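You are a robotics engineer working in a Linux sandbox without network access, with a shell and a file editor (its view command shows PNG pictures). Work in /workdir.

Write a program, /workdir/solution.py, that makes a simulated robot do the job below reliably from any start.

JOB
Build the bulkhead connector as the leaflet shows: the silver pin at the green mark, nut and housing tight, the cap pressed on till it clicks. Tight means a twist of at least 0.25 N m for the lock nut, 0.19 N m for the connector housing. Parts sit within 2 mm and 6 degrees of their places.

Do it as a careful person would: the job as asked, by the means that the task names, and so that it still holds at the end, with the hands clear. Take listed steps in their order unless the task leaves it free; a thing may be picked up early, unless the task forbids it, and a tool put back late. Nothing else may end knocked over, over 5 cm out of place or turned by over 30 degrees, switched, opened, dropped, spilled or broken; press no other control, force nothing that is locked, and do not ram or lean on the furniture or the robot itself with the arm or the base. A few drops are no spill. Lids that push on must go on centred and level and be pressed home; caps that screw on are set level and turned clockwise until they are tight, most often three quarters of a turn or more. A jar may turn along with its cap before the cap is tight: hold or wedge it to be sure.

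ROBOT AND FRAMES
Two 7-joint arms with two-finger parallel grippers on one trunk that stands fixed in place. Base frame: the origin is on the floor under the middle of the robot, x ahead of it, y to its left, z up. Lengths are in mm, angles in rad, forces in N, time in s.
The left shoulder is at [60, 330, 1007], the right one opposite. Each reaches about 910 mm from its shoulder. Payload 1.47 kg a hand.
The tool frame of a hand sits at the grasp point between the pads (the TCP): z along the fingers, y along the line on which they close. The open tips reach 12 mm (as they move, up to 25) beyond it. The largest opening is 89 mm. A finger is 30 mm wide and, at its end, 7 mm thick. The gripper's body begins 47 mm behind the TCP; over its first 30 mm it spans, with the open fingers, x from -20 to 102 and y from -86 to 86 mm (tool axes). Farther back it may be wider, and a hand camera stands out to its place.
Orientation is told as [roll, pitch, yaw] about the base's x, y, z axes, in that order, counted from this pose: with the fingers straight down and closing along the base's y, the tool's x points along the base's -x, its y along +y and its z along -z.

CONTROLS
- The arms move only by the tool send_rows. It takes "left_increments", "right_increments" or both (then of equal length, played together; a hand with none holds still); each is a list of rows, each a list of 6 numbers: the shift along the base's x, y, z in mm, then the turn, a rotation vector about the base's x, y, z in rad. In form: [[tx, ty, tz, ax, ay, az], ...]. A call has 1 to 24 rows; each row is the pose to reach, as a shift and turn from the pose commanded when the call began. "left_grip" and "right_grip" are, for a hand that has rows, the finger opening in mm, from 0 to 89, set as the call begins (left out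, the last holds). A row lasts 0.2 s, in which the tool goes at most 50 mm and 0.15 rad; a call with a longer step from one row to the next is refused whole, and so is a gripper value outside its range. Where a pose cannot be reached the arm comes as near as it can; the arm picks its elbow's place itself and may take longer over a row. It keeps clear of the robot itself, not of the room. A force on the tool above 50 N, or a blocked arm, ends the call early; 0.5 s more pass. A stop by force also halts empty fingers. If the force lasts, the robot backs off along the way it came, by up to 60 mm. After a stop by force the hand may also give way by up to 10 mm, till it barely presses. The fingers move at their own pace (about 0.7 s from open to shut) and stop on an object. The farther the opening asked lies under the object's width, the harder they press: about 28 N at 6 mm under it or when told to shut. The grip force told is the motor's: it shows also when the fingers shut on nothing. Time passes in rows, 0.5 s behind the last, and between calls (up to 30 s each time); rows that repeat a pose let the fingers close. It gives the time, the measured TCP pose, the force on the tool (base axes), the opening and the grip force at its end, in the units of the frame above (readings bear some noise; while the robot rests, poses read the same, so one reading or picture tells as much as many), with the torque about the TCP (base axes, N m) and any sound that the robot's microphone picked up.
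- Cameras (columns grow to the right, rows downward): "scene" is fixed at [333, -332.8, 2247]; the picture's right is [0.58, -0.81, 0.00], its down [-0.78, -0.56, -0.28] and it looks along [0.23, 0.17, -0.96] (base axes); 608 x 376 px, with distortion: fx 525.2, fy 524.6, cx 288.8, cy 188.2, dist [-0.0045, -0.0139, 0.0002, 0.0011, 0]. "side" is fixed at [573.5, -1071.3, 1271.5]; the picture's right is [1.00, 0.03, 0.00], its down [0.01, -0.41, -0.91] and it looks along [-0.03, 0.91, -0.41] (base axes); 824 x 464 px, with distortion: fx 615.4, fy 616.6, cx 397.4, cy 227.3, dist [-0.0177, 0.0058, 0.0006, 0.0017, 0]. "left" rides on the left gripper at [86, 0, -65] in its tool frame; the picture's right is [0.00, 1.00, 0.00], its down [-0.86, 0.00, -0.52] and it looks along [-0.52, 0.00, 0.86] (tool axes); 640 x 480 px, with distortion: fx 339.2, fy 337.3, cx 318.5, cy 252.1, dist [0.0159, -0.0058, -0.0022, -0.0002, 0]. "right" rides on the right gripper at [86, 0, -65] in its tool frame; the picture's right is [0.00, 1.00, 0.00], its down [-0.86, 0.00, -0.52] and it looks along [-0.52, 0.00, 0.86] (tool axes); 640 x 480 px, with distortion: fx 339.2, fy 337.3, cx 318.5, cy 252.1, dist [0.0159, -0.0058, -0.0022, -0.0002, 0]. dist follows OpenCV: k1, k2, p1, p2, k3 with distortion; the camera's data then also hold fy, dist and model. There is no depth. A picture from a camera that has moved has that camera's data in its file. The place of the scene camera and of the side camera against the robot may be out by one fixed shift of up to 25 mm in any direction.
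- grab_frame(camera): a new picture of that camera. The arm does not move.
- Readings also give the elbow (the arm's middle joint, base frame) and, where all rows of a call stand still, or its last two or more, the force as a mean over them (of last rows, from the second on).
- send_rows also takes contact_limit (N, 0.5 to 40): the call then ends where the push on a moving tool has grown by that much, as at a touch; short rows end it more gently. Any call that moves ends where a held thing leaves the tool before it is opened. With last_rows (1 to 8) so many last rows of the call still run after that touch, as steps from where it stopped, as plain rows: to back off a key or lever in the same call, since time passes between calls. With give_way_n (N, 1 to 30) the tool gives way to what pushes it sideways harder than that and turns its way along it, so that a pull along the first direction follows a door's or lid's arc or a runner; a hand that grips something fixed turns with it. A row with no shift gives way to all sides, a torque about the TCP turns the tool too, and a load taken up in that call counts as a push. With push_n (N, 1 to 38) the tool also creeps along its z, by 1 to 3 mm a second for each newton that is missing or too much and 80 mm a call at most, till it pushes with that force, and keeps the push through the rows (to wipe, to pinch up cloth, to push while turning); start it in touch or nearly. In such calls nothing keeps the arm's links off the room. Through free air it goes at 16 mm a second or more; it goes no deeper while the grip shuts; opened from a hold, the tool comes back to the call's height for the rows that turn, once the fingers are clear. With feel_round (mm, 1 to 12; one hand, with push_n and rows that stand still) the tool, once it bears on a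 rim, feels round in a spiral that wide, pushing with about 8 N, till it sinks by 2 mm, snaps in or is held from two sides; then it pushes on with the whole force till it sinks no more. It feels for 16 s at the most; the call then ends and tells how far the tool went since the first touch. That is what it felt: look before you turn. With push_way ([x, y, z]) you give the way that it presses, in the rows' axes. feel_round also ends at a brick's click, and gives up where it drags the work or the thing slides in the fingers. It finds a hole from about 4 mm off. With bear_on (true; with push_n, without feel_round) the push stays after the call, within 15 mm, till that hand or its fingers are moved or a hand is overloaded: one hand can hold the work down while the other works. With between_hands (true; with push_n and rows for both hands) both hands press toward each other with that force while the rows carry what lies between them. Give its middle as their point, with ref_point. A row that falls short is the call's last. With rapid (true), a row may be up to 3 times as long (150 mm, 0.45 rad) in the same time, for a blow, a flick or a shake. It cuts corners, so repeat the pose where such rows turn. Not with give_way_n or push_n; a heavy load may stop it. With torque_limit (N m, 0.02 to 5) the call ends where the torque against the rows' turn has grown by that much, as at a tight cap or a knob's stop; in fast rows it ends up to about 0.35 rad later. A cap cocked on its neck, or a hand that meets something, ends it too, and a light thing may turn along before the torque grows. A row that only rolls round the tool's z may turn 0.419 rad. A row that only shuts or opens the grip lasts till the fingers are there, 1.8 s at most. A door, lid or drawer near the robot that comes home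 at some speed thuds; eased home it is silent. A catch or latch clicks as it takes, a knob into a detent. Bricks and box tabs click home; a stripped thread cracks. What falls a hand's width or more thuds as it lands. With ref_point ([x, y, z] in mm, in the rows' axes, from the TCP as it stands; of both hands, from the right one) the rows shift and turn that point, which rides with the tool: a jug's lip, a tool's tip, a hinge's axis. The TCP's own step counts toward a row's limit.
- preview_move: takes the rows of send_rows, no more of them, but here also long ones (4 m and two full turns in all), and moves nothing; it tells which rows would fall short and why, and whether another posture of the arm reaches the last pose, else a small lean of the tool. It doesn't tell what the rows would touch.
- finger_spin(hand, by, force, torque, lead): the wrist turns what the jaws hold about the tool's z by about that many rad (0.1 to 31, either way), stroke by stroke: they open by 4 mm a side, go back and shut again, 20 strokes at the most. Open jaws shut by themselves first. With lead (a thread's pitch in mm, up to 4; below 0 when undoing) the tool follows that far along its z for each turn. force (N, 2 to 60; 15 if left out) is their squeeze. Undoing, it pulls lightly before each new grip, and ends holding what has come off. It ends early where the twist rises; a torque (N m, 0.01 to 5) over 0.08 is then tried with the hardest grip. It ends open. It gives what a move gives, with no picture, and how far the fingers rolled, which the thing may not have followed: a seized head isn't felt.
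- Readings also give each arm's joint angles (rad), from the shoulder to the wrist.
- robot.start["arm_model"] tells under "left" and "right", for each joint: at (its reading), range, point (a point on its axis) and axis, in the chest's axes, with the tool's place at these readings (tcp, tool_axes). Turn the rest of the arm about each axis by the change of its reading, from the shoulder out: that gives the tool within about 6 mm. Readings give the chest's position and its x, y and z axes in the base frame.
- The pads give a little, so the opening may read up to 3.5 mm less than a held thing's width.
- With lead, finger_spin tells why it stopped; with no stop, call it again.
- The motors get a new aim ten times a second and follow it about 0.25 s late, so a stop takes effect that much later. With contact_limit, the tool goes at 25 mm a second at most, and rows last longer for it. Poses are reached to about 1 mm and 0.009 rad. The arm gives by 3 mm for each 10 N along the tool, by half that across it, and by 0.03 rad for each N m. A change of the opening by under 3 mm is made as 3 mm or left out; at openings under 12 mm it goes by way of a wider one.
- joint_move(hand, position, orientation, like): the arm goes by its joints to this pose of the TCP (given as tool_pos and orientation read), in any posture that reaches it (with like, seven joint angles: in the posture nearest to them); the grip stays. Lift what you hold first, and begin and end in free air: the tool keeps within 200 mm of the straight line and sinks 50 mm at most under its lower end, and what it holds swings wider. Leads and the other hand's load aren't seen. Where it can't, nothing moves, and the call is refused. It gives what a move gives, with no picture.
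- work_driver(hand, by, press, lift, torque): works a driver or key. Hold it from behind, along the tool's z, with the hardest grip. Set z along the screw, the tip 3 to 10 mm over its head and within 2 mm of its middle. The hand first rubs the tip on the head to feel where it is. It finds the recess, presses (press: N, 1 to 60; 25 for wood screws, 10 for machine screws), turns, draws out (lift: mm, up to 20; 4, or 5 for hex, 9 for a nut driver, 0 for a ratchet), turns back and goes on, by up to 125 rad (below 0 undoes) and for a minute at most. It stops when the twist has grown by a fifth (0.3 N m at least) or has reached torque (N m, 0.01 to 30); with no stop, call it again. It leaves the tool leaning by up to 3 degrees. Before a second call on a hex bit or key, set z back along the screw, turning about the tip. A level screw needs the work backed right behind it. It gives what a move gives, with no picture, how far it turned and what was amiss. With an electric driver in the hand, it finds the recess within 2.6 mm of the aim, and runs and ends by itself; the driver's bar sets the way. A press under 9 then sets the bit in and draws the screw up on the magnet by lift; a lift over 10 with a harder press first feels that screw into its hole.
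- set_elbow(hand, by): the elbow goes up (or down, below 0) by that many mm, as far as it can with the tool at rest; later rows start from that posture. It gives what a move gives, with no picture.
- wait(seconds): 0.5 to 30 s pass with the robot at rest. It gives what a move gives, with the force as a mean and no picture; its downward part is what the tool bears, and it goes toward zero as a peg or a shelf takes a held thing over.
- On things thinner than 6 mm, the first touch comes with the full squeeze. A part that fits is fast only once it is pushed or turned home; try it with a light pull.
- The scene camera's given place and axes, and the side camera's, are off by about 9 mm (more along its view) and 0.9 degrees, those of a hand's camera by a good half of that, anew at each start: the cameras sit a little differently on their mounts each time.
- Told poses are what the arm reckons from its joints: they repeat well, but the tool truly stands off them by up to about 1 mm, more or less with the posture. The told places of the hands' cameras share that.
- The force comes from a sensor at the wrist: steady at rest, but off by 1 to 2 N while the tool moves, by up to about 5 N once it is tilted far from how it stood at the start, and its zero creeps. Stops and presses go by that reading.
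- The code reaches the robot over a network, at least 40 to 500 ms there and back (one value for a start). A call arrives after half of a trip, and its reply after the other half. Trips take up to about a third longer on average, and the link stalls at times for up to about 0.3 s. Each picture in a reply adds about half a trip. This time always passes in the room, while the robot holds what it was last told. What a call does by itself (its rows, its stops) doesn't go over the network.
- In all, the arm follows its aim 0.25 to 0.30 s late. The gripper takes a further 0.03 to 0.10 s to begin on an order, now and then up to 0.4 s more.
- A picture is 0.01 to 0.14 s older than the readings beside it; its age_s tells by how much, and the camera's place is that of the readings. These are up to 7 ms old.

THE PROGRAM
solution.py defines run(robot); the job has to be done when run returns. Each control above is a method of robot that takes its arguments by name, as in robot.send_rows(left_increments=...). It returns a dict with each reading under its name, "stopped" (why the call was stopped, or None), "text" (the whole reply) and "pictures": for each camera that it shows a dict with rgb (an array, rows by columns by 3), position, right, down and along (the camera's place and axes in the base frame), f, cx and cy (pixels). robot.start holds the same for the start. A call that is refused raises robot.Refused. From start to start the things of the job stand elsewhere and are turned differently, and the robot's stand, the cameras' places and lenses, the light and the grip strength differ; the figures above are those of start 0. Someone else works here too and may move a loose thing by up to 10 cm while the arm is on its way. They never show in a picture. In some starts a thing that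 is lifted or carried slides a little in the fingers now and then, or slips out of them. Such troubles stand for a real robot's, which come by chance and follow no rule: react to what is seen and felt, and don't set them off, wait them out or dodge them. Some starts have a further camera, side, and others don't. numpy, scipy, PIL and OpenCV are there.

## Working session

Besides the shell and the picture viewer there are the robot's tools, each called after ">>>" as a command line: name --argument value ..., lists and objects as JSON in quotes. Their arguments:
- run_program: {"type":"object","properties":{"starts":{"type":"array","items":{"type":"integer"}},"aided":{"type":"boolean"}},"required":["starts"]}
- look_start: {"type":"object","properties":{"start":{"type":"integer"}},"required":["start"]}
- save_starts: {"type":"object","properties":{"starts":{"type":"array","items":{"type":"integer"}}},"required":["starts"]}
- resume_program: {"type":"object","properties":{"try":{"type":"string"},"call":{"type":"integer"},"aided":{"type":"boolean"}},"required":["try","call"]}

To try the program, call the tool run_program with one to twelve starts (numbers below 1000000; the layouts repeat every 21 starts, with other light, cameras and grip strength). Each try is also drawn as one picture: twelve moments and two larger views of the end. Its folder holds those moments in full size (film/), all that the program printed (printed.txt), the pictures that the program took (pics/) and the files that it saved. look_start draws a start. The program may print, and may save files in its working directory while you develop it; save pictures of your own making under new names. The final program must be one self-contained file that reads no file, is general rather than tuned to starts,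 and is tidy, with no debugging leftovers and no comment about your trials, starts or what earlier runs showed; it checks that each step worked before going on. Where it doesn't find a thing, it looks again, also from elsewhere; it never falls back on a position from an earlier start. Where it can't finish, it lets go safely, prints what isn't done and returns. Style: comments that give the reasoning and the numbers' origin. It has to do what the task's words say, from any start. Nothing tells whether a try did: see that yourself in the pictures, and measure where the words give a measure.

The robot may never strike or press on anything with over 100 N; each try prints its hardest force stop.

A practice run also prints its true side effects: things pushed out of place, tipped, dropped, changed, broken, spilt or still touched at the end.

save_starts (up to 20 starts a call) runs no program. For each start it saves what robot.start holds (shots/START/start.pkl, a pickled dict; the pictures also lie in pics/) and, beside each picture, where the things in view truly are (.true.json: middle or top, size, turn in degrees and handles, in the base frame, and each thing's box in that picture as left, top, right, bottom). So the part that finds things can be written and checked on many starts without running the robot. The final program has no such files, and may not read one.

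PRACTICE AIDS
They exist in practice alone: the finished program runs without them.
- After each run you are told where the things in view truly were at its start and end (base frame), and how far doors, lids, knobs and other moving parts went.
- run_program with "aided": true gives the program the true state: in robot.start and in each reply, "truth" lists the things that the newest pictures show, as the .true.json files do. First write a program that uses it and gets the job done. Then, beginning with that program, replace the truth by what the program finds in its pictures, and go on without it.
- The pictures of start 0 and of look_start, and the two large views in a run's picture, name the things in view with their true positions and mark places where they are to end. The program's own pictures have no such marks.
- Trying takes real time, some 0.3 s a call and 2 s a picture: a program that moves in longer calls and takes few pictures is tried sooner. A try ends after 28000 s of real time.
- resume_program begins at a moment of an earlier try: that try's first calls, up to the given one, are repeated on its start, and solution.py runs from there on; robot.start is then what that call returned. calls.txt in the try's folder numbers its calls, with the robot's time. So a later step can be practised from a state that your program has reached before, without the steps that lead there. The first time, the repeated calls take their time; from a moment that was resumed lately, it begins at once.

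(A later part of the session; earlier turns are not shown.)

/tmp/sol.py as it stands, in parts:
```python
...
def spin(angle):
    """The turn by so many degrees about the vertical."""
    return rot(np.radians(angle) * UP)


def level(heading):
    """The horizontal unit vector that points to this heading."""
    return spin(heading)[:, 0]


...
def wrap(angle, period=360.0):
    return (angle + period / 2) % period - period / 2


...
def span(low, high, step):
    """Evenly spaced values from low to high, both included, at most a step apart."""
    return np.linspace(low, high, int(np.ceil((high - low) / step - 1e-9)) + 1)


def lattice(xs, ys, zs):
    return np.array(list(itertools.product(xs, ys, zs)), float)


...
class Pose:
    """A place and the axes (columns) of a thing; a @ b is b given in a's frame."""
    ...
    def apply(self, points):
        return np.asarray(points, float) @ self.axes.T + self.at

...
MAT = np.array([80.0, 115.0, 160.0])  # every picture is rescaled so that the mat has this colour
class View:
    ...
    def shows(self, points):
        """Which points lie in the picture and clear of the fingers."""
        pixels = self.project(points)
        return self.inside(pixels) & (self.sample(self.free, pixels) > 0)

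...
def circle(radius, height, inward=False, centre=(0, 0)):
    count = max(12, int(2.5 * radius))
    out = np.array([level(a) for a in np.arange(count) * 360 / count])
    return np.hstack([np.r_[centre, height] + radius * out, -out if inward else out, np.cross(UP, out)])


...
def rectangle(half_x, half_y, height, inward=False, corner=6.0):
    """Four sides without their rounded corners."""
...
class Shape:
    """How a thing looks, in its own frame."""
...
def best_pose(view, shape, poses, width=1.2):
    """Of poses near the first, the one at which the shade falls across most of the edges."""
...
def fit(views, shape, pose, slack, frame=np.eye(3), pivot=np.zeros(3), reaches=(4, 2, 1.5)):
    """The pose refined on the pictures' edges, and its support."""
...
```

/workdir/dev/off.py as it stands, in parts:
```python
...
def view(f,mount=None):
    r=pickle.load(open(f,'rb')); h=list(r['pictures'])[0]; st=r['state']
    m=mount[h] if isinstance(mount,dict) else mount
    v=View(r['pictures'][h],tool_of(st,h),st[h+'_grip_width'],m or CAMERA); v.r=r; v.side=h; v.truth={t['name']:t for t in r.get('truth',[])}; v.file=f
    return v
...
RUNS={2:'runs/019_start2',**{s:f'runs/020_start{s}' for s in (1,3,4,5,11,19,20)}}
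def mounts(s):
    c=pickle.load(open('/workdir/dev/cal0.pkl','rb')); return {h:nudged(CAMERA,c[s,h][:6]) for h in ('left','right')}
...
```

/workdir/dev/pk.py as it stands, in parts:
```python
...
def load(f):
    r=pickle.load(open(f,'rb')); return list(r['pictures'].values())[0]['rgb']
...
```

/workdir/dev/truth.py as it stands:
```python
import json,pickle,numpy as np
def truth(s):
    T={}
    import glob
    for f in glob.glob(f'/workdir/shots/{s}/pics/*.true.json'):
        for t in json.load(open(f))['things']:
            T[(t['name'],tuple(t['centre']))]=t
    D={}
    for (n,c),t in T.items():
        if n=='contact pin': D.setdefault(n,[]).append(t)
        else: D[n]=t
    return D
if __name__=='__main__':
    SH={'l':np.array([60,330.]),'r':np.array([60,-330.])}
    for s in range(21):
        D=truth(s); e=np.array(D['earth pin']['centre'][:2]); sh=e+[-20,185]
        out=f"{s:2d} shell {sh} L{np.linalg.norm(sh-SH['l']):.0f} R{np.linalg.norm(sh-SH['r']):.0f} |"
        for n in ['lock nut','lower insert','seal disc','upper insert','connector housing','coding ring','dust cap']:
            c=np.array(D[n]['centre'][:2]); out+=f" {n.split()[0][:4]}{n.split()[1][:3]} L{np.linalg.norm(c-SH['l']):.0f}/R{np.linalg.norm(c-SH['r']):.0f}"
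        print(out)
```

View /workdir/pics/m.png

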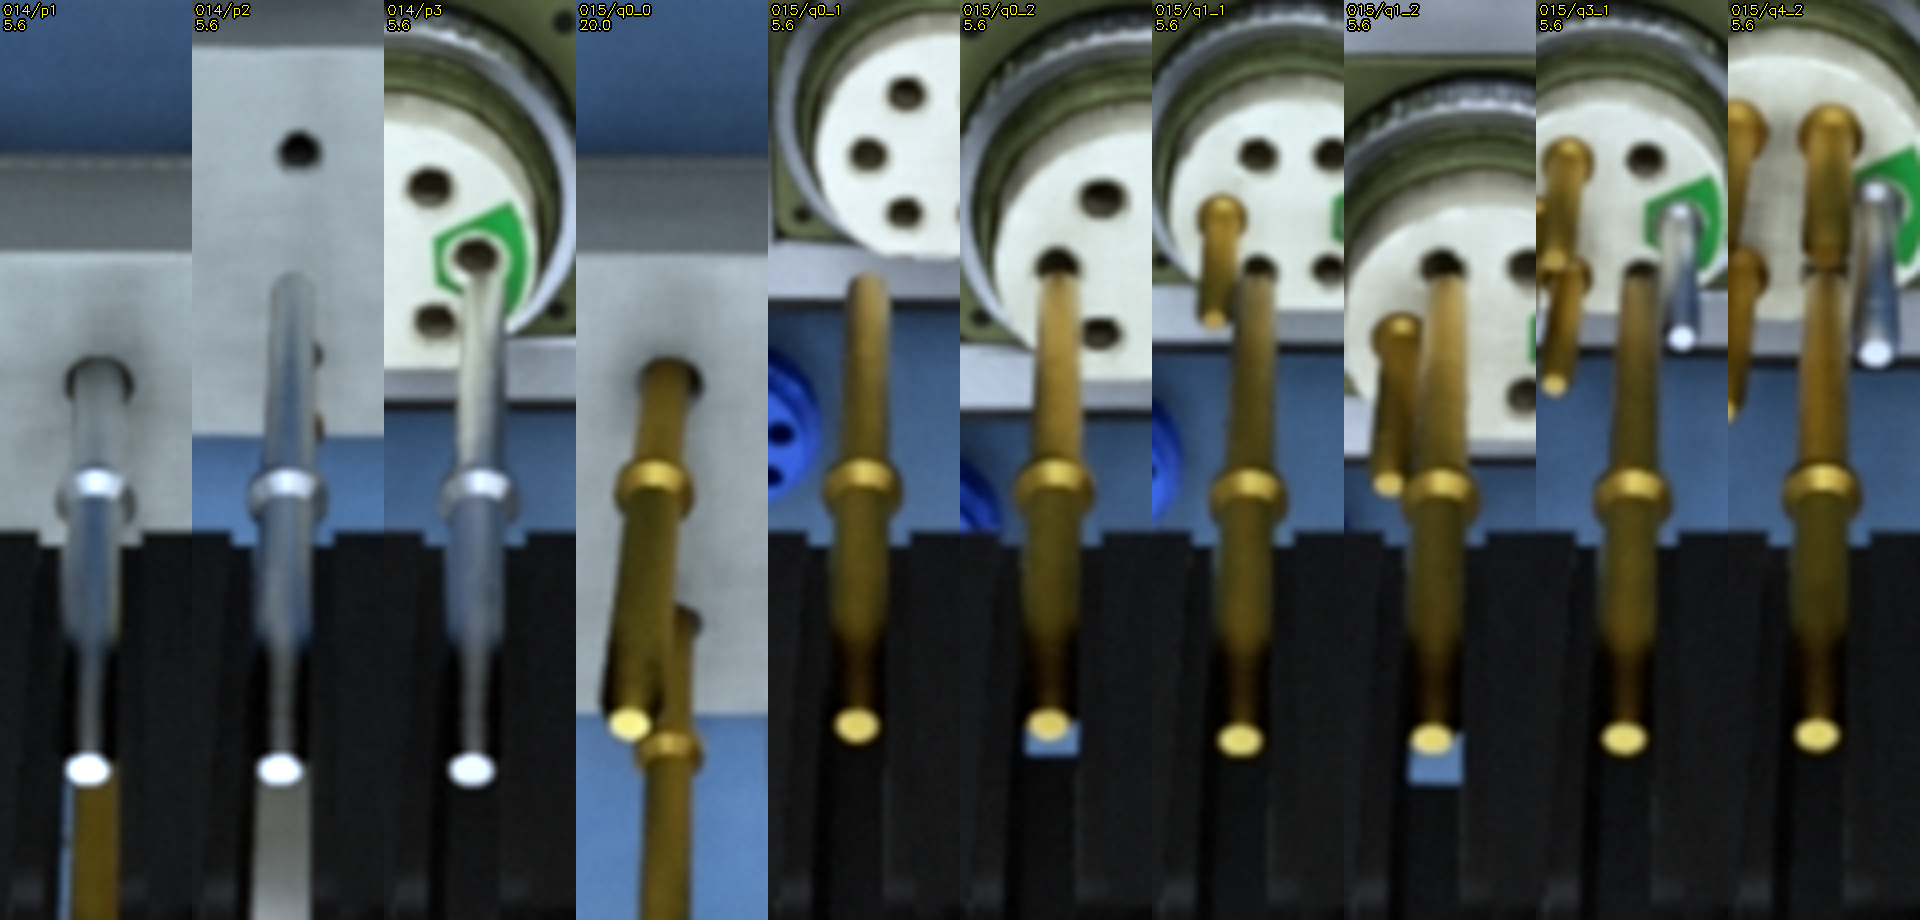

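```bash
cd /workdir && cat > src/d_things.py <<'E'


# ---------------------------------------------------------------------------------------------
# The things of the job. Sizes and colours were measured in close pictures, heights by touch.
# A thing's frame has its origin in the middle of its underside.
# ---------------------------------------------------------------------------------------------

BENCH = 740.0
BENCH_X, BENCH_Y = (480, 1020), (-660, 620)  # the part of the bench that is searched
PITCH_CIRCLE = 12.4  # radius on which the six pins stand
KEY = -90.0  # heading of the green mark in the fixture's frame when the two key flats meet
THREAD = 2.0  # pitch of the barrel's thread

# The fixture's frame has x pointing away from the barrel's key flat, which faces the robot.
PLATE = Shape((0, 0, 1), 80, [rectangle(44, 44, 23.6), rectangle(32.35, 32.35, 23.6, inward=True)])
FLANGE = Shape((0, 1, 0), 50, [circle(2.0, 24, True, corner[:2])
                               for corner in lattice([-25.8, 25.8], [-25.8, 25.8], [0])])
RACK = Shape((1, 0, -0.3), 50, [rectangle(38, 54, 29)])
SLOTS = lattice([-20, 20], [-36, 0, 36], [4])  # where the pins' feet stand in the rack


def six_holes(radius, height):
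    return [circle(radius, height, True, PITCH_CIRCLE * level(a)[:2]) for a in range(0, 360, 60)]


@dataclass(eq=False)
class Part:
    """A loose part. Heights are those of its underside above the bench."""
    name: str
    shape: Shape
    paint: tuple  # colour of its top face
    face: float  # a radius at which the top face shows that colour all round
    bite: float  # how far above its underside the fingers' lowest corner grips it
    mouth: float  # height at which it meets what it goes onto or into
    rest: float  # height at which it then comes to rest
    start: float = 0.0  # height at which it lies ready
    period: float = 0.0  # it fits again when turned by this much; 0 if the turn does not matter

    @property
    def radius(self):
        return max(tube[1] for tube in self.shape.tubes)

    @property
    def height(self):
        return max(tube[3] for tube in self.shape.tubes)


def pin_shape(length):
    """The flat end of a pin and the cone on its collar mirror the ceiling light."""
    return Shape((0.5, 0.5, 0), 90, [circle(1.7, length)],
                 [(0, 2.75, 0, 47), (0, 4.3, 47, 49), (0, 2.75, 49, length - 1)])


GASKET = Part("gasket", Shape((-0.5, -0.5, 0), 60, [], [(25, 29.1, 0, 4)]),
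              (32, 34, 38), 27, bite=0.3, mouth=45, rest=24, start=14)
NUT = Part("lock nut", Shape((1, 0, -0.3), 35, [circle(25.3, 9, True)], [(0, 28.6, 0, 9)]),
           (108, 121, 138), 27, bite=1.5, mouth=45, rest=36)
LOWER = Part("lower insert", Shape((0, 1, 0), 80, six_holes(3.0, 30), [(0, 21.1, 0, 31)], flat=18.5),
             (218, 233, 236), 4, bite=18, mouth=45, rest=24, period=360)
EARTH = Part("silver pin", pin_shape(86), (150, 160, 180), 0, bite=56, mouth=55, rest=7, start=4)
PIN = Part("gold pin", pin_shape(83), (140, 110, 45), 0, bite=56, mouth=55, rest=7, start=4)
SEAL = Part("seal disc", Shape((1, 0, -0.6), 100, six_holes(4.5, 9), [(0, 20.75, 0, 9)]),
            (205, 112, 45), 4, bite=1.5, mouth=93, rest=55, period=60)
UPPER = Part("upper insert", Shape((-0.5, -0.5, 1), 60, six_holes(3.25, 14),
                                   [(0, 20.8, 0, 10), (0, 17.3, 10, 14)]),
             (47, 93, 212), 4, bite=1.5, mouth=93, rest=64, period=60)
HOUSING = Part("housing", Shape((0.5, 0.5, -0.7), 40, [circle(23.85, 60), circle(21.7, 60, True)],
                                [(0, 27.9, 0, 36), (0, 23.7, 36, 60)]),
               (92, 105, 76), 22.7, bite=15, mouth=93, rest=44)
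RING = Part("coding ring", Shape((1, -1, 0), 90, [circle(24.15, 10, True)], [(0, 27.6, 0, 10)]),
            (150, 49, 55), 25.8, bite=1.5, mouth=98, rest=74)
CAP = Part("cap", Shape((0.5, 0.5, -1), 120, [], [(0, 27.55, 0, 15)]),
           (210, 210, 62), 15, bite=2.5, mouth=98, rest=89)
LOOSE = (GASKET, NUT, LOWER, SEAL, UPPER, HOUSING, RING, CAP)
GREEN_MARK = (45, 170, 90)
WHITE_PLATE = (195, 203, 215)
GREY_RACK = (165, 175, 182)
E
cat > src/e_find.py <<'E'


# ---------------------------------------------------------------------------------------------
# Finding things in a picture
# ---------------------------------------------------------------------------------------------

def likeness(colours, paint):
    """From 0 to 1: how near colours come to a paint, in hue strictly and in brightness loosely."""
    paint, total = np.array(paint, float), colours.sum(axis=-1, keepdims=True) + 1.0
    hue = paint / paint.sum()
    allowed = 0.045 + 0.3 * np.linalg.norm(hue - 1 / 3)  # strong colours vary more
    off_hue = np.linalg.norm(colours / total - hue, axis=-1) / allowed
    off_light = np.log(total[..., 0] / paint.sum()) / (11 * allowed)
    return np.exp(-off_hue ** 2 - off_light ** 4)


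def painted(view, points, paint):
    """The mean likeness to a paint of those points that the picture shows."""
    shown = points[view.shows(points)]
    return likeness(view.colours(shown), paint).mean() if len(shown) else 0.0


def likely_places(view, height, paint, on, off, count=4, cell=2.0):
    """Places where the picture, laid onto a level plane, has the paint at the points on and not at off."""
    xs, ys = span(*BENCH_X, cell), span(*BENCH_Y, cell)
    grid = np.stack(np.meshgrid(xs, ys, [height], indexing="ij"), -1)[:, :, 0]
    shown, colours = view.shows(grid), view.colours(grid)
    reach = int(np.abs(off[:, :2]).max() / cell) + 2
    kernel = np.zeros((2 * reach + 1,) * 2, np.float32)
    for points, weight in ((on, 1.0), (off, -1.0)):
        np.add.at(kernel, tuple(np.round(points[:, :2] / cell).astype(int).T + reach), weight / len(points))
    score = cv2.filter2D((likeness(colours, paint) * shown).astype(np.float32), -1, kernel)
    # Things lie on the mat, unlike their pictures on the leaflet.
    mat = (likeness(colours, MAT) * shown).astype(np.float32)
    window = (2 * reach + 25,) * 2
    score *= cv2.blur(mat, window) > 0.2 * cv2.blur(shown.astype(np.float32), window)
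    peaks = (score == ndimage.maximum_filter(score, 25)) & (score > 0.08)
    return grid[peaks][np.argsort(-score[peaks])[:count]]


def around(pose, reach, step, turns=(0,)):
    """The pose itself first, then level shifts and turns of it."""
    shifts = lattice(span(-reach, reach, step), span(-reach, reach, step), [0])
    return [pose] + [Pose(pose.at + shift, axes) for axes in [spin(turn) @ pose.axes for turn in turns]
                     for shift in shifts]


LYING = (3, 3, 0.01, 0.01, 0.01, 5)  # slack of a thing that lies level at a known height


def find_block(view, shape, paint, on, off):
    """The fixture's plate or the rack: both are bolted down roughly square to the bench."""
    found = []
    for place in likely_places(view, BENCH + on[0, 2], paint, on, off):
        pose = Pose(np.r_[place[:2], BENCH])
        pose = best_pose(view, shape, around(pose, 9, 3, range(-24, 25, 4)), width=3)
        pose, support = fit([view], shape, pose, (3, 3, 8, 0.5, 0.5, 3))
        if support > 0.6 and view.shows(pose.apply(on)).all():
            found.append((support, pose))
    return max(found, key=lambda item: item[0], default=(0, None))


def find_plate(view):
    return find_block(view, PLATE, WHITE_PLATE, rectangle(38, 38, 23.6)[:, :3],
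                      np.vstack([rectangle(50, 50, 23.6), rectangle(27, 27, 23.6)])[:, :3])


def find_rack(view):
    return find_block(view, RACK, GREY_RACK, rectangle(33, 49, 29)[:, :3], rectangle(46, 74, 29)[:, :3])


def with_mark(view, pose):
    """The lower insert's pose turned by whole holes so that x points to its green mark, or None."""
    poses = [Pose(pose.at, pose.axes @ spin(turn)) for turn in range(0, 360, 60)]
    green = [painted(view, p.apply(lattice([18], span(-4, 4, 1), [LOWER.height])), GREEN_MARK) for p in poses]
    return poses[np.argmax(green)] if max(green) > 0.3 else None


def face_points(part, beyond=0.0):
    return circle(part.face + beyond, part.height)[:, :3]


def check_part(view, part, pose, reach, slack=LYING):
    """The part's true pose if it lies within reach of this one, and how well it shows there."""
    turns = range(-30, 30, 6) if part.period else (0,)
    for step in (max(reach / 8, 1.5), 1.5):
        pose = best_pose(view, part.shape, around(pose, reach, step, turns), width=0.8 * step)
        reach = step
    if part is LOWER:
        pose = with_mark(view, pose)
        if pose is None:
            return 0.0, None
    pose, support = fit([view], part.shape, pose, slack)
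    face = pose.apply(face_points(part))
    if support < 0.4 or view.shows(face).mean() < 0.7 or painted(view, face, part.paint) < 0.25:
        return 0.0, None
    return support * view.shows(face).mean(), pose


def find_part(view, part, height, allowed=lambda place: True):
    """The best sighting of a part that lies at this height, anywhere in the picture."""
    beyond = part.radius + 6 - part.face
    on = face_points(part) if part.face > 10 else np.vstack([face_points(part), face_points(part, 14)])
    found = [check_part(view, part, Pose(np.r_[place[:2], height]), 8 + 0.3 * part.height)
             for place in likely_places(view, height + part.height, part.paint, on, face_points(part, beyond))
             if allowed(place)]
    return max(found, key=lambda item: item[0], default=(0, None))
E
cat > /tmp/a.py <<'E'
import sys; sys.path.insert(0,'/workdir/dev')
from off import *
NAMES={GASKET:'flange gasket',NUT:'lock nut',LOWER:'lower insert',SEAL:'seal disc',UPPER:'upper insert',HOUSING:'connector housing',RING:'coding ring',CAP:'dust cap'}
from truth import truth
for s in RUNS:
    M=mounts(s); T=truth(s); t0=time.time()
    V=[view(f'{RUNS[s]}/survey_{n}.pkl',M) for n in ('left0','left1','right1','right0')]
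    V0=[view(f'{RUNS[s]}/survey_{n}.pkl') for n in ('left0','left1','right1','right0')]
    e=np.array(T['earth pin']['centre'][:2])
    def row(name,res,c,yaw=None,per=360):
        print('%2d %-13s'%(s,name),' | '.join(' '*24 if p is None else '%.2f %6.1f %6.1f %5s'%(q,*(p.at[:2]-c),'' if yaw is None else '%.1f'%wrap(p.yaw-yaw,per)) for q,p in res))
    row('plate',[find_plate(v) for v in V0],e+[-20,185],0); row('rack',[find_rack(v) for v in V],e-[20,0],0)
    for part,n in NAMES.items():
        row(part.name,[find_part(v,part,BENCH+part.start) for v in V],np.array(T[n]['centre'][:2]),T[n]['yaw'] if part.period else None,part.period)
    print(time.time()-t0)
E
python /tmp/a.py
```

```text
 2 plate                                  | 1.00    5.0    4.2  -0.2 | 1.00    7.3    2.0   0.2 |                         
 2 rack                                   | 1.00   -1.8   -0.4  -0.5 | 0.87   -1.2    0.4  -0.4 | 0.99    0.2   -1.2  -0.5
 2 gasket        0.89   -1.7   -0.1       | 0.96    2.1    0.5       | 0.77    1.0   -0.1       |                         
 2 lock nut                               | 0.97    1.6    1.4       | 0.81    0.7    0.2       |                         
 2 lower insert  0.88   -0.7    1.0 -31.0 | 0.95    2.9    2.5 -34.9 |                          |                         
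 2 seal disc     0.88   -0.8   -1.8  -0.5 | 0.91    2.9   -1.1  -0.2 |                          |                         
 2 upper insert  0.87   -0.1    1.3  -0.7 | 0.83    3.4    1.5  -0.4 |                          |                         
 2 housing                                | 0.71   -1.5   -1.4       | 0.62   -0.6   -0.3       | 0.62    0.1   -1.8      
 2 coding ring                            |                          | 0.69   -2.0   -0.4       | 0.80   -0.6   -1.0      
 2 cap                                    |                          | 0.70   -2.8   -1.1       | 0.73   -0.7    1.4      
10.921302556991577
 1 plate                                  | 1.00   -3.7   -2.0  -0.1 | 1.00   -0.0   -9.9   0.3 |                         
 1 rack                                   | 0.71   -0.6   25.9  -0.4 | 0.84    0.9   -0.5   0.1 | 0.98   -0.0   -1.6   0.3
 1 gasket        0.87   -0.2   -0.1       | 0.96    0.8    0.3       | 0.83   -0.7   -1.0       |                         
 1 lock nut      0.98    0.1   -0.1       | 0.85    1.1    0.4       |                          |                         
 1 lower insert                           |                          | 0.95   -0.1    0.2  12.3 | 1.00   -1.0    0.0 -26.2
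 1 seal disc     0.91    1.1   -0.8   0.3 | 0.91    2.2   -0.2   0.3 |                          |                         
 1 upper insert  0.83   -0.2   -0.1   0.1 | 0.90    0.6   -0.1  -0.1 |                          |                         
 1 housing                                | 0.76    1.4   -1.2       | 0.64    0.6    0.9       |                         
 1 coding ring                            |                          | 0.83    1.0   -1.3       | 0.79    0.4   -2.5      
 1 cap                                    |                          | 0.80    1.5   -0.4       | 1.00    0.5   -0.5      
10.612678527832031
 3 plate                                  | 1.00    2.0    4.9   0.1 | 0.97    2.0   -4.7   0.0 |                         
 3 rack                                   | 0.71    1.6   27.2   0.2 | 0.80    0.7   -5.8   0.1 | 0.98    0.4   -1.0  -0.0
 3 gasket        0.81    1.3   -0.2       | 0.96   -0.5    0.8       | 0.83    0.6   -1.0       |                         
 3 lock nut      0.90   -0.0   -0.5       | 0.79   -1.1    0.0       |                          |                         
 3 lower insert  0.83    1.3   -1.3  -9.0 | 0.99   -0.5    0.0  -9.0 |                          |                         
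 3 seal disc     0.86    1.9   -1.5   0.0 | 0.96    0.2   -0.1  -0.1 |                          |                         
 3 upper insert  0.83    1.7   -0.6   0.5 | 0.93    0.4    0.8   0.4 | 0.82    0.5   -1.0   0.4 |                         
 3 housing                                | 0.68    1.1    1.3       | 0.77    0.5   -0.6       |                         
 3 coding ring                            | 0.83    1.9    0.4       | 0.86    0.6   -0.8       | 0.88    0.1   -1.0      
 3 cap                                    |                          | 0.99    0.7   -1.6       | 1.00    0.3   -1.5      
10.865036010742188
 4 plate                                  | 1.00   -0.5    3.5  -0.6 | 1.00    0.6   -3.4   0.0 |                         
 4 rack                                   | 0.95    1.0    0.9   0.1 | 0.84    1.2   -0.4   0.5 | 0.98   -0.1   -1.8   0.3
 4 gasket        0.89    1.9    0.5       | 0.96    0.2   -0.2       | 0.73   -0.6   -0.6       |                         
 4 lock nut                               | 1.00   -0.5   -0.6       | 0.78   -1.0   -2.2       |                         
 4 lower insert  0.69    2.7    1.1 -10.1 | 0.91    1.6   -0.7 -18.0 |                          |                         
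 4 seal disc     0.99   -0.1    0.2   0.1 | 1.00   -1.6    0.4  -0.2 |                          |                         
 4 upper insert  0.88    0.8    0.9   0.1 | 0.86   -0.5    0.3  -0.2 |                          |                         
 4 housing                                | 0.66    1.5   -0.4       | 0.61    2.1    0.3       | 0.57    0.2    1.5      
 4 coding ring                            |                          | 0.83    0.3   -1.3       | 0.74   -0.6   -1.0      
 4 cap                                    | 0.45  316.1  204.3       | 1.00    2.1   -2.0       | 1.00    0.9   -0.5      
9.80453372001648
 5 plate         0.95   -2.4   11.3  -0.1 | 1.00   -1.9   10.3  -0.1 | 0.94   -1.7    8.1   0.3 |                         
 5 rack                                   | 0.96    2.6    1.0   0.6 | 0.93   -0.0   -0.7  -0.1 |                         
 5 gasket        0.95    1.4   -0.3       | 0.93   -1.9    0.4       |                          |                         
 5 lock nut      1.00    0.3    0.1       | 0.81   -3.1    0.9       |                          |                         
 5 lower insert  0.85    4.7    2.7  11.0 |                          | 0.84    0.2    1.0 -14.0 |                         
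 5 seal disc                              | 0.84   -0.9   -1.0   0.2 | 0.91    0.9   -1.0  -0.6 |                         
 5 upper insert  0.94    0.6    0.5   1.0 | 0.76   -2.9    1.6   0.7 |                          |                         
 5 housing                                | 0.58    3.1    0.8       | 0.70   -0.2   -0.9       |                         
 5 coding ring   0.63    3.6   -0.2       | 0.84    0.6    0.8       | 0.79   -0.4   -2.1       |                         
 5 cap                                    | 1.00    3.9    0.9       | 1.00   -0.7   -0.3       | 1.00    0.3   -2.1      
10.76900053024292
11 plate                                  | 1.00    1.5    0.5  -0.1 | 0.98    2.5    7.8  -0.2 |                         
11 rack                                   | 0.94   -1.5    0.6  -0.3 | 0.95    0.4    1.7   0.1 | 1.00    0.2    0.7   0.1
11 gasket        0.87   -0.7    0.5       | 0.96    0.8    0.5       |                          |                         
11 lock nut                               | 0.99    0.4    1.0       | 0.75   -0.4   -0.1       |                         
11 lower insert  0.86   -2.3   -1.1 -14.9 | 0.80   -0.5   -1.3 -17.3 | 0.86   -1.3    1.5 -17.0 |                         
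11 seal disc     0.91   -0.9    1.6  -0.1 |                          |                          |                         
11 upper insert  0.84   -0.3    0.1   0.0 | 0.82    1.2    0.8  -0.1 |                          |                         
11 housing                                | 0.70   -0.7   -1.4       | 0.67    0.1    1.8       |                         
11 coding ring                            | 0.80   -0.9   -0.6       | 0.81    1.3    1.9       | 0.81    0.5    1.6      
11 cap                                    |                          | 1.00    0.8    0.7       | 1.00    0.5    1.5      
10.266735076904297
19 plate         0.92   -1.4    2.3  -0.0 | 1.00   -1.9    2.1  -0.0 | 0.94   -2.3    4.1  -0.4 |                         
19 rack                                   | 0.95    3.0    1.4   1.0 | 0.87    0.1    0.1   0.1 |                         
19 gasket        0.91    1.7   -0.6       | 0.91   -3.4   -0.3       |                          |                         
19 lock nut      1.00   -1.0   -1.2       | 0.80   -6.1   -1.1       |                          |                         
19 lower insert  0.89    0.7    1.9   4.0 | 1.00   -4.0    3.0 -26.5 |                          |                         
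19 seal disc     0.92   -0.5    0.1   0.2 | 0.96   -5.7    0.4   0.6 |                          |                         
19 upper insert  0.87    2.3   -2.4   1.1 |                          |                          |                         
19 housing                                | 0.59    2.0    1.5       | 0.65    0.2    0.2       |                         
19 coding ring   0.69    6.3   -2.5       | 0.84    0.9   -2.1       |                          |                         
19 cap                                    | 1.00    3.8    2.0       | 1.00    0.2    0.2       | 1.00   -0.3    0.0      
10.325576066970825
20 plate                                  | 0.95   -1.2    1.9  -0.2 | 1.00    1.9   -2.3   0.0 | 0.93    2.0   -2.0  -0.0
20 rack                                   |                          | 0.97    0.2    0.9  -0.0 | 0.97    0.0   -0.4   0.1
20 gasket        0.74    0.2    0.6       | 0.96   -0.3    0.6       | 0.88   -0.2    0.5       |                         
20 lock nut                               | 0.99   -0.7    0.2       | 0.75   -0.3   -0.9       |                         
20 lower insert                           |                          | 0.96    0.5   -0.2   4.1 |                         
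20 seal disc                              | 0.86   -0.1    0.8   0.5 | 0.88    0.5    0.4   0.4 | 0.88    0.1    0.1  -0.0
20 upper insert  0.88    0.4    0.5   0.4 | 0.85   -0.3    0.1   0.8 |                          |                         
20 housing                                |                          | 0.62    0.7   -0.9       | 0.63    0.1    0.5      
20 coding ring                            | 0.87    0.2   -0.6       | 0.84   -0.6   -1.1       |                         
20 cap                                    |                          | 1.00    0.3   -2.0       | 1.00    0.1    0.0      
10.625191688537598
```

```bash
cd /workdir && cat dev/lib0.py && cat runs/012_start0/solution.py | sed -n '/^def run/,$p' && cat runs/012_start0/printed.txt | cut -c1-200 | tail -40; python - <<'E'
import pickle,numpy as np,sys
sys.path.insert(0,'dev')
from truth import truth
for s in range(21):
    r=pickle.load(open(f'shots/{s}/start.pkl','rb')); e=np.array(truth(s)['earth pin']['centre'][:2])+[-20,185]
    print(s,r['chest position'],r['chest axes'][0],e,end=' | ')
E
```

```text
import numpy as np, cv2, pickle
from scipy.spatial.transform import Rotation as Rot
R0 = np.diag([-1., 1., -1.])
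UP = np.array([0,0,1.])
SH = {'left':np.array([60,330,1007.]),'right':np.array([60,-330,1007.])}
def rpy(o): return Rot.from_euler('xyz', o).as_matrix() @ R0
def frame(head, tilt=0.):
    head, tilt = np.radians(head), np.radians(tilt)
    h = np.array([np.cos(head), np.sin(head), 0]); z = np.sin(tilt)*h - np.cos(tilt)*UP; x = np.cos(tilt)*h + np.sin(tilt)*UP
    return np.column_stack([x, np.cross(z, x), z])
def rv(R): return Rot.from_matrix(R).as_rotvec()
def mat(w): return Rot.from_rotvec(w).as_matrix()
class Arm:
    def __init__(s, robot, hand):
        s.r = robot; s.h = hand
        s.last = robot.start; s.n=0
    def radial(s,p): d=np.array(p)[:2]-SH[s.h][:2]; return np.degrees(np.arctan2(d[1],d[0]))
    @property
    def p(s): return np.array(s.last[s.h+'_tool_pos'])
    @property
    def R(s): return rpy(s.last[s.h+'_orientation'])
    @property
    def F(s): return np.array(s.last[s.h+'_ft_force'])
    @property
    def M(s): return np.array(s.last[s.h+'_moment'])
    @property
    def w(s): return s.last[s.h+'_grip_width']
    def notes(s):
        return [l for l in s.last['text'].split('\n') if not l.startswith(('left_','right_','chest','time:')) and 'joints allow' not in l and not l.startswith('stops so far')]
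    def show(s, tag=''):
        L=s.last; h=s.h
        print(tag, 't%.1f'%L['time'], 'p',L[h+'_tool_pos'],'o',L[h+'_orientation'],'F',L[h+'_ft_force'],'M',L[h+'_moment'],'w',L[h+'_grip_width'],'gf',L[h+'_grip_force'],'stop',(L['stopped'] or '')[:90], [n[:200] for n in s.notes() if not n.startswith('stopped')])
    def rows(s, rows, grip=None, **kw):
        a = {s.h+'_increments': [[float(x) for x in r] for r in rows]}
        if grip is not None: a[s.h+'_grip'] = float(grip)
        s.last = s.r.send_rows(**a, **kw)
        return s.last
    def go(s, p, R=None, grip=None, step=40., astep=0.13, hold=0, fine=0, **kw):
        p = np.array(p, float); R = s.R if R is None else R
        while True:
            d = p - s.p; w = rv(R @ s.R.T)
            n = int(max(1, np.ceil(np.linalg.norm(d)/step), np.ceil(np.linalg.norm(w)/astep)))
            m = min(24-hold, n)
            rows = [list(d*(i+1)/n)+list(w*(i+1)/n) for i in range(m)]
            if m == n: rows += [rows[-1]]*hold
            s.rows(rows, grip, **kw)
            if s.notes() and not s.last['stopped']: s.show('NOTE')
            if m == n or s.last['stopped'] or s.notes(): break
        for i in range(fine):
            s.rows([list(p-s.p)+list(rv(R@s.R.T))]*2)
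        return s.last
    def shift(s, d, n=1, hold=0, **kw):
        d=np.r_[d,np.zeros(6-len(d))]
        return s.rows([d*(i+1)/n for i in range(n)]+[d]*hold, **kw)
    def grip(s,w):
        return s.rows([[0]*6], grip=w)
    def pic(s, name=None, cam=None):
        r = s.r.grab_frame(camera=cam or s.h)
        p = r['pictures'][cam or s.h]
        if name:
            r2=dict(r); r2['state']={k:v for k,v in s.last.items() if k!='pictures'}
            pickle.dump(r2, open(name+'.pkl','wb')); cv2.imwrite(name+'.png', p['rgb'][...,::-1])
        return p
    def turn_out(s, p):
        sg = 1
        s.go(s.p, frame(180+sg*100)); s.go(p, frame(s.radial(p)))
    def cam_at(s, target, dist, head, tilt, **kw):
        R = frame(head, tilt); along = R@np.array([-0.517,0,0.856])
        c = np.array(target,float) - along*dist
        return s.go(c - R@np.array([86,0,-65.]), R, **kw)

def tip(w): return 12+np.sqrt(55**2-(w/2-8.94)**2)-42.04
def tr(a,*names):
    for t in a.last.get('truth',[]):
        if any(n in t['name'] for n in names): print('   TRUTH',t['name'],t['centre'],t['size'],'yaw',t['yaw'],'tilt',t['tilt'],t['foot_top_z'],{k:v for k,v in t.items() if k not in('name','centre','size','yaw','tilt','foot_top_z','box')})
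_pic=Arm.pic
def pic2(s,name=None,*names,cam=None):
    r = s.r.grab_frame(camera=cam or s.h)
    r2=dict(r); r2['state']={k:v for k,v in s.last.items() if k!='pictures'}
    p=r['pictures'][cam or s.h]
    if name: pickle.dump(r2, open(name+'.pkl','wb')); cv2.imwrite(name+'.png', p['rgb'][...,::-1])
    class A: last=r
    tr(A,*names)
    return p
Arm.pic=pic2
def grasp_pose(c, w, head, tilt, zlow=741.5, d=4):
    R=frame(head,tilt); h=np.array([np.cos(np.radians(head)),np.sin(np.radians(head)),0])
    d = 15 if tilt<3 else d
    corner=np.array([c[0],c[1],zlow])-d*h
    return corner-R@np.array([-15,0,tip(w)]), R
def slow(a,p,R=None):
    a.go(p,R,hold=3); a.go(p,R,hold=2)
def run(robot):
    L = Arm(robot,'left'); L.last=robot.wait(seconds=.5); L.show(); print(L.last['left_joint angles'])
    for i in range(40):
        L.rows([[0,0,0,0,0,-0.02]]*5); L.show('t%d'%i)
        if i%3==2 or L.last['stopped']: L.pic(None,'nut','shell')
        if L.last['stopped'] or L.notes(): break
t16 t387.6 p [664.7, 0.1, 790.6] o [0.004, 0.003, 2.014] F [-0.8, 0.4, 0.9] M [0.05, 0.0, 0.31] w 57.3 gf 27.6 stop  []
t17 t389.3 p [664.7, 0.2, 790.7] o [0.003, 0.003, 1.991] F [0.8, -0.5, 0.4] M [-0.04, -0.04, 0.45] w 57.3 gf 28.0 stop  []
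   TRUTH lock nut [665.0, 0.0, 772.0] [57.0, 57.0, 9.0] yaw 9.0 tilt 0 [768.0, 777.0] {}
   TRUTH connector shell [665.0, 0.0, 763.0] [62.0, 62.0, 43.0] yaw -91.0 tilt 0 [742.0, 785.0] {}
t18 t391.1 p [664.8, -0.0, 790.6] o [0.004, 0.0, 1.971] F [-2.1, 1.9, 1.2] M [0.01, 0.16, 0.4] w 57.3 gf 28.3 stop  []
t19 t392.7 p [664.9, -0.3, 790.6] o [0.004, 0.002, 1.953] F [-0.1, 0.0, 0.4] M [-0.03, 0.08, 0.47] w 57.3 gf 28.1 stop  []
t20 t394.3 p [664.8, -0.1, 790.6] o [0.003, 0.0, 1.936] F [0.3, 0.0, 0.3] M [-0.05, 0.19, 0.5] w 57.3 gf 28.4 stop  []
   TRUTH lock nut [665.0, 0.0, 772.0] [57.0, 57.0, 9.0] yaw 8.0 tilt 0 [768.0, 777.0] {}
   TRUTH connector shell [665.0, 0.0, 763.0] [62.0, 62.0, 43.0] yaw -91.0 tilt 0 [742.0, 785.0] {}
t21 t396.1 p [664.8, -0.1, 790.6] o [0.004, 0.0, 1.913] F [0.8, -0.5, 0.2] M [-0.03, 0.08, 0.54] w 57.3 gf 27.5 stop  []
t22 t397.8 p [664.8, -0.0, 790.7] o [0.003, 0.0, 1.892] F [-0.5, 0.1, 0.2] M [0.01, -0.18, 0.44] w 57.6 gf 27.9 stop  []
t23 t399.4 p [664.8, -0.0, 790.7] o [0.002, 0.0, 1.876] F [-0.7, 0.1, 0.5] M [0.02, -0.04, 0.55] w 57.6 gf 27.9 stop  []
   TRUTH lock nut [665.0, 0.0, 772.0] [57.0, 57.0, 9.0] yaw 7.0 tilt 0 [768.0, 777.0] {}
   TRUTH connector shell [665.0, 0.0, 763.0] [62.0, 62.0, 43.0] yaw -91.0 tilt 0 [742.0, 785.0] {}
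t24 t401.2 p [664.7, -0.0, 790.7] o [0.002, 0.0, 1.85] F [0.3, -0.2, 0.2] M [0.0, -0.13, 0.36] w 57.6 gf 27.9 stop  []
t25 t402.8 p [664.7, 0.1, 790.7] o [0.002, 0.0, 1.831] F [0.8, -0.3, 0.2] M [-0.06, 0.05, 0.42] w 57.6 gf 27.9 stop  []
t26 t404.4 p [664.7, 0.3, 790.7] o [0.002, 0.0, 1.808] F [0.3, 0.1, 0.4] M [-0.03, 0.19, 0.37] w 57.6 gf 28.2 stop  []
   TRUTH lock nut [665.0, 0.0, 772.0] [57.0, 57.0, 9.0] yaw 7.0 tilt 0 [768.0, 777.0] {}
   TRUTH connector shell [665.0, 0.0, 764.0] [62.0, 62.0, 43.0] yaw -91.0 tilt 0 [742.0, 785.0] {}
t27 t406.2 p [664.8, -0.1, 790.7] o [0.003, -0.002, 1.791] F [-1.5, 1.1, 0.2] M [0.0, -0.05, 0.32] w 57.6 gf 27.9 stop  []
t28 t407.9 p [664.8, -0.4, 790.7] o [0.002, -0.002, 1.765] F [0.0, -0.1, 0.2] M [-0.03, -0.07, 0.23] w 57.6 gf 27.3 stop  []
t29 t409.5 p [664.8, -0.4, 790.7] o [0.001, -0.002, 1.747] F [0.1, 0.3, 0.4] M [-0.04, 0.18, 0.24] w 57.3 gf 28.3 stop  []
   TRUTH lock nut [665.0, 0.0, 772.0] [57.0, 57.0, 9.0] yaw 7.0 tilt 0 [768.0, 777.0] {}
   TRUTH connector shell [665.0, 0.0, 764.0] [62.0, 62.0, 43.0] yaw -91.0 tilt 0 [742.0, 785.0] {}
t30 t411.2 p [664.8, -0.3, 790.7] o [0.002, -0.002, 1.728] F [-0.5, 0.2, 0.3] M [-0.01, -0.1, 0.25] w 57.3 gf 28.0 stop  []
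t31 t412.9 p [664.8, -0.3, 790.7] o [0.002, -0.002, 1.711] F [-0.9, 0.6, 1.1] M [0.05, 0.06, 0.28] w 57.3 gf 27.9 stop  []
t32 t414.5 p [664.8, -0.2, 790.8] o [0.002, -0.002, 1.691] F [-0.5, 0.8, 1.1] M [0.01, 0.2, 0.32] w 57.3 gf 27.4 stop  []
   TRUTH lock nut [665.0, 0.0, 772.0] [57.0, 57.0, 9.0] yaw 7.0 tilt 0 [768.0, 777.0] {}
   TRUTH connector shell [665.0, 0.0, 764.0] [62.0, 62.0, 43.0] yaw -91.0 tilt 0 [742.0, 785.0] {}
t33 t416.3 p [664.8, -0.2, 790.8] o [0.001, -0.002, 1.674] F [-0.6, 0.8, 1.4] M [0.04, 0.16, 0.36] w 57.3 gf 28.1 stop  []
t34 t417.9 p [664.8, -0.1, 790.8] o [0.002, -0.001, 1.656] F [-0.3, 0.1, 0.1] M [0.0, -0.15, 0.42] w 57.3 gf 27.9 stop  []
t35 t419.6 p [664.8, -0.0, 790.8] o [0.002, -0.002, 1.637] F [-0.9, 0.8, 0.9] M [0.0, -0.02, 0.43] w 57.3 gf 27.7 stop  []
   TRUTH lock nut [665.0, 0.0, 772.0] [57.0, 57.0, 9.0] yaw 6.0 tilt 0 [768.0, 777.0] {}
   TRUTH connector shell [665.0, 0.0, 764.0] [62.0, 62.0, 43.0] yaw -91.0 tilt 0 [742.0, 785.0] {}
t36 t421.3 p [664.8, -0.0, 790.8] o [0.002, -0.002, 1.616] F [0.1, -0.5, 0.3] M [-0.04, -0.18, 0.49] w 57.3 gf 28.2 stop  []
t37 t423.0 p [664.8, 0.1, 790.8] o [0.002, -0.002, 1.599] F [0.4, -0.7, 0.3] M [-0.01, -0.17, 0.56] w 57.6 gf 27.7 stop  []
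t38 t424.6 p [664.8, 0.2, 790.8] o [0.002, -0.002, 1.574] F [0.4, 0.2, 0.8] M [0.03, 0.27, 0.45] w 57.6 gf 27.8 stop  []
   TRUTH lock nut [665.0, 0.0, 772.0] [57.0, 57.0, 9.0] yaw 6.0 tilt 0 [768.0, 777.0] {}
   TRUTH connector shell [665.0, 0.0, 764.0] [62.0, 62.0, 43.0] yaw -91.0 tilt 0 [742.0, 785.0] {}
t39 t426.5 p [664.8, 0.3, 790.8] o [0.002, -0.002, 1.55] F [-0.9, 0.6, 0.9] M [-0.01, -0.08, 0.35] w 57.6 gf 27.7 stop  []
0 [0.1, 0.0, 1007.0] [1.0, 0.0004, 0.0] [665.   0.] | 1 [0.1, -0.0, 1007.1] [1.0, 0.0004, 0.0] [665.   0.] | 2 [0.1, -0.1, 1007.0] [1.0, 0.0004, 0.0] [665.   0.] | 3 [0.1, 0.0, 1006.9] [1.0, 0.0004, 0.0] [665.   0.] | 4 [-0.1, -0.2, 1007.1] [1.0, 0.0004, 0.0] [665.   0.] | 5 [-0.0, 0.1, 1007.0] [1.0, 0.0, 0.0] [665. 100.] | 6 [-0.1, 0.1, 1007.0] [1.0, 0.0, 0.0] [715.  50.] | 7 [-0.1, -0.0, 1007.1] [1.0, 0.0004, 0.0] [665.  50.] | 8 [0.3, 0.1, 1007.0] [1.0, 0.0004, 0.0] [665.   0.] | 9 [-0.1, 0.1, 1006.9] [1.0, 0.0004, 0.0] [665. -50.] | 10 [0.0, -0.1, 1007.0] [1.0, 0.0004, 0.0] [665. -50.] | 11 [-0.1, 0.0, 1007.1] [1.0, 0.0004, 0.0] [665.   0.] | 12 [-0.2, 0.1, 1007.0] [1.0, 0.0004, 0.0] [665.   0.] | 13 [0.0, 0.1, 1006.9] [1.0, 0.0004, 0.0] [665. -50.] | 14 [0.0, 0.0, 1007.0] [1.0, 0.0004, 0.0] [665.   0.] | 15 [-0.1, -0.1, 1007.2] [1.0, 0.0004, 0.0] [665.  50.] | 16 [-0.1, 0.1, 1007.0] [1.0, 0.0004, 0.0] [665.   0.] | 17 [-0.0, -0.1, 1007.1] [1.0, 0.0004, 0.0] [665.   0.] | 18 [-0.0, 0.1, 1007.0] [1.0, 0.0004, 0.0] [665.   0.] | 19 [-0.2, -0.0, 1006.9] [1.0, 0.0, 0.0] [665. 100.] | 20 [-0.1, -0.1, 1006.9] [1.0, 0.0004, 0.0] [ 665. -100.] | 
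```

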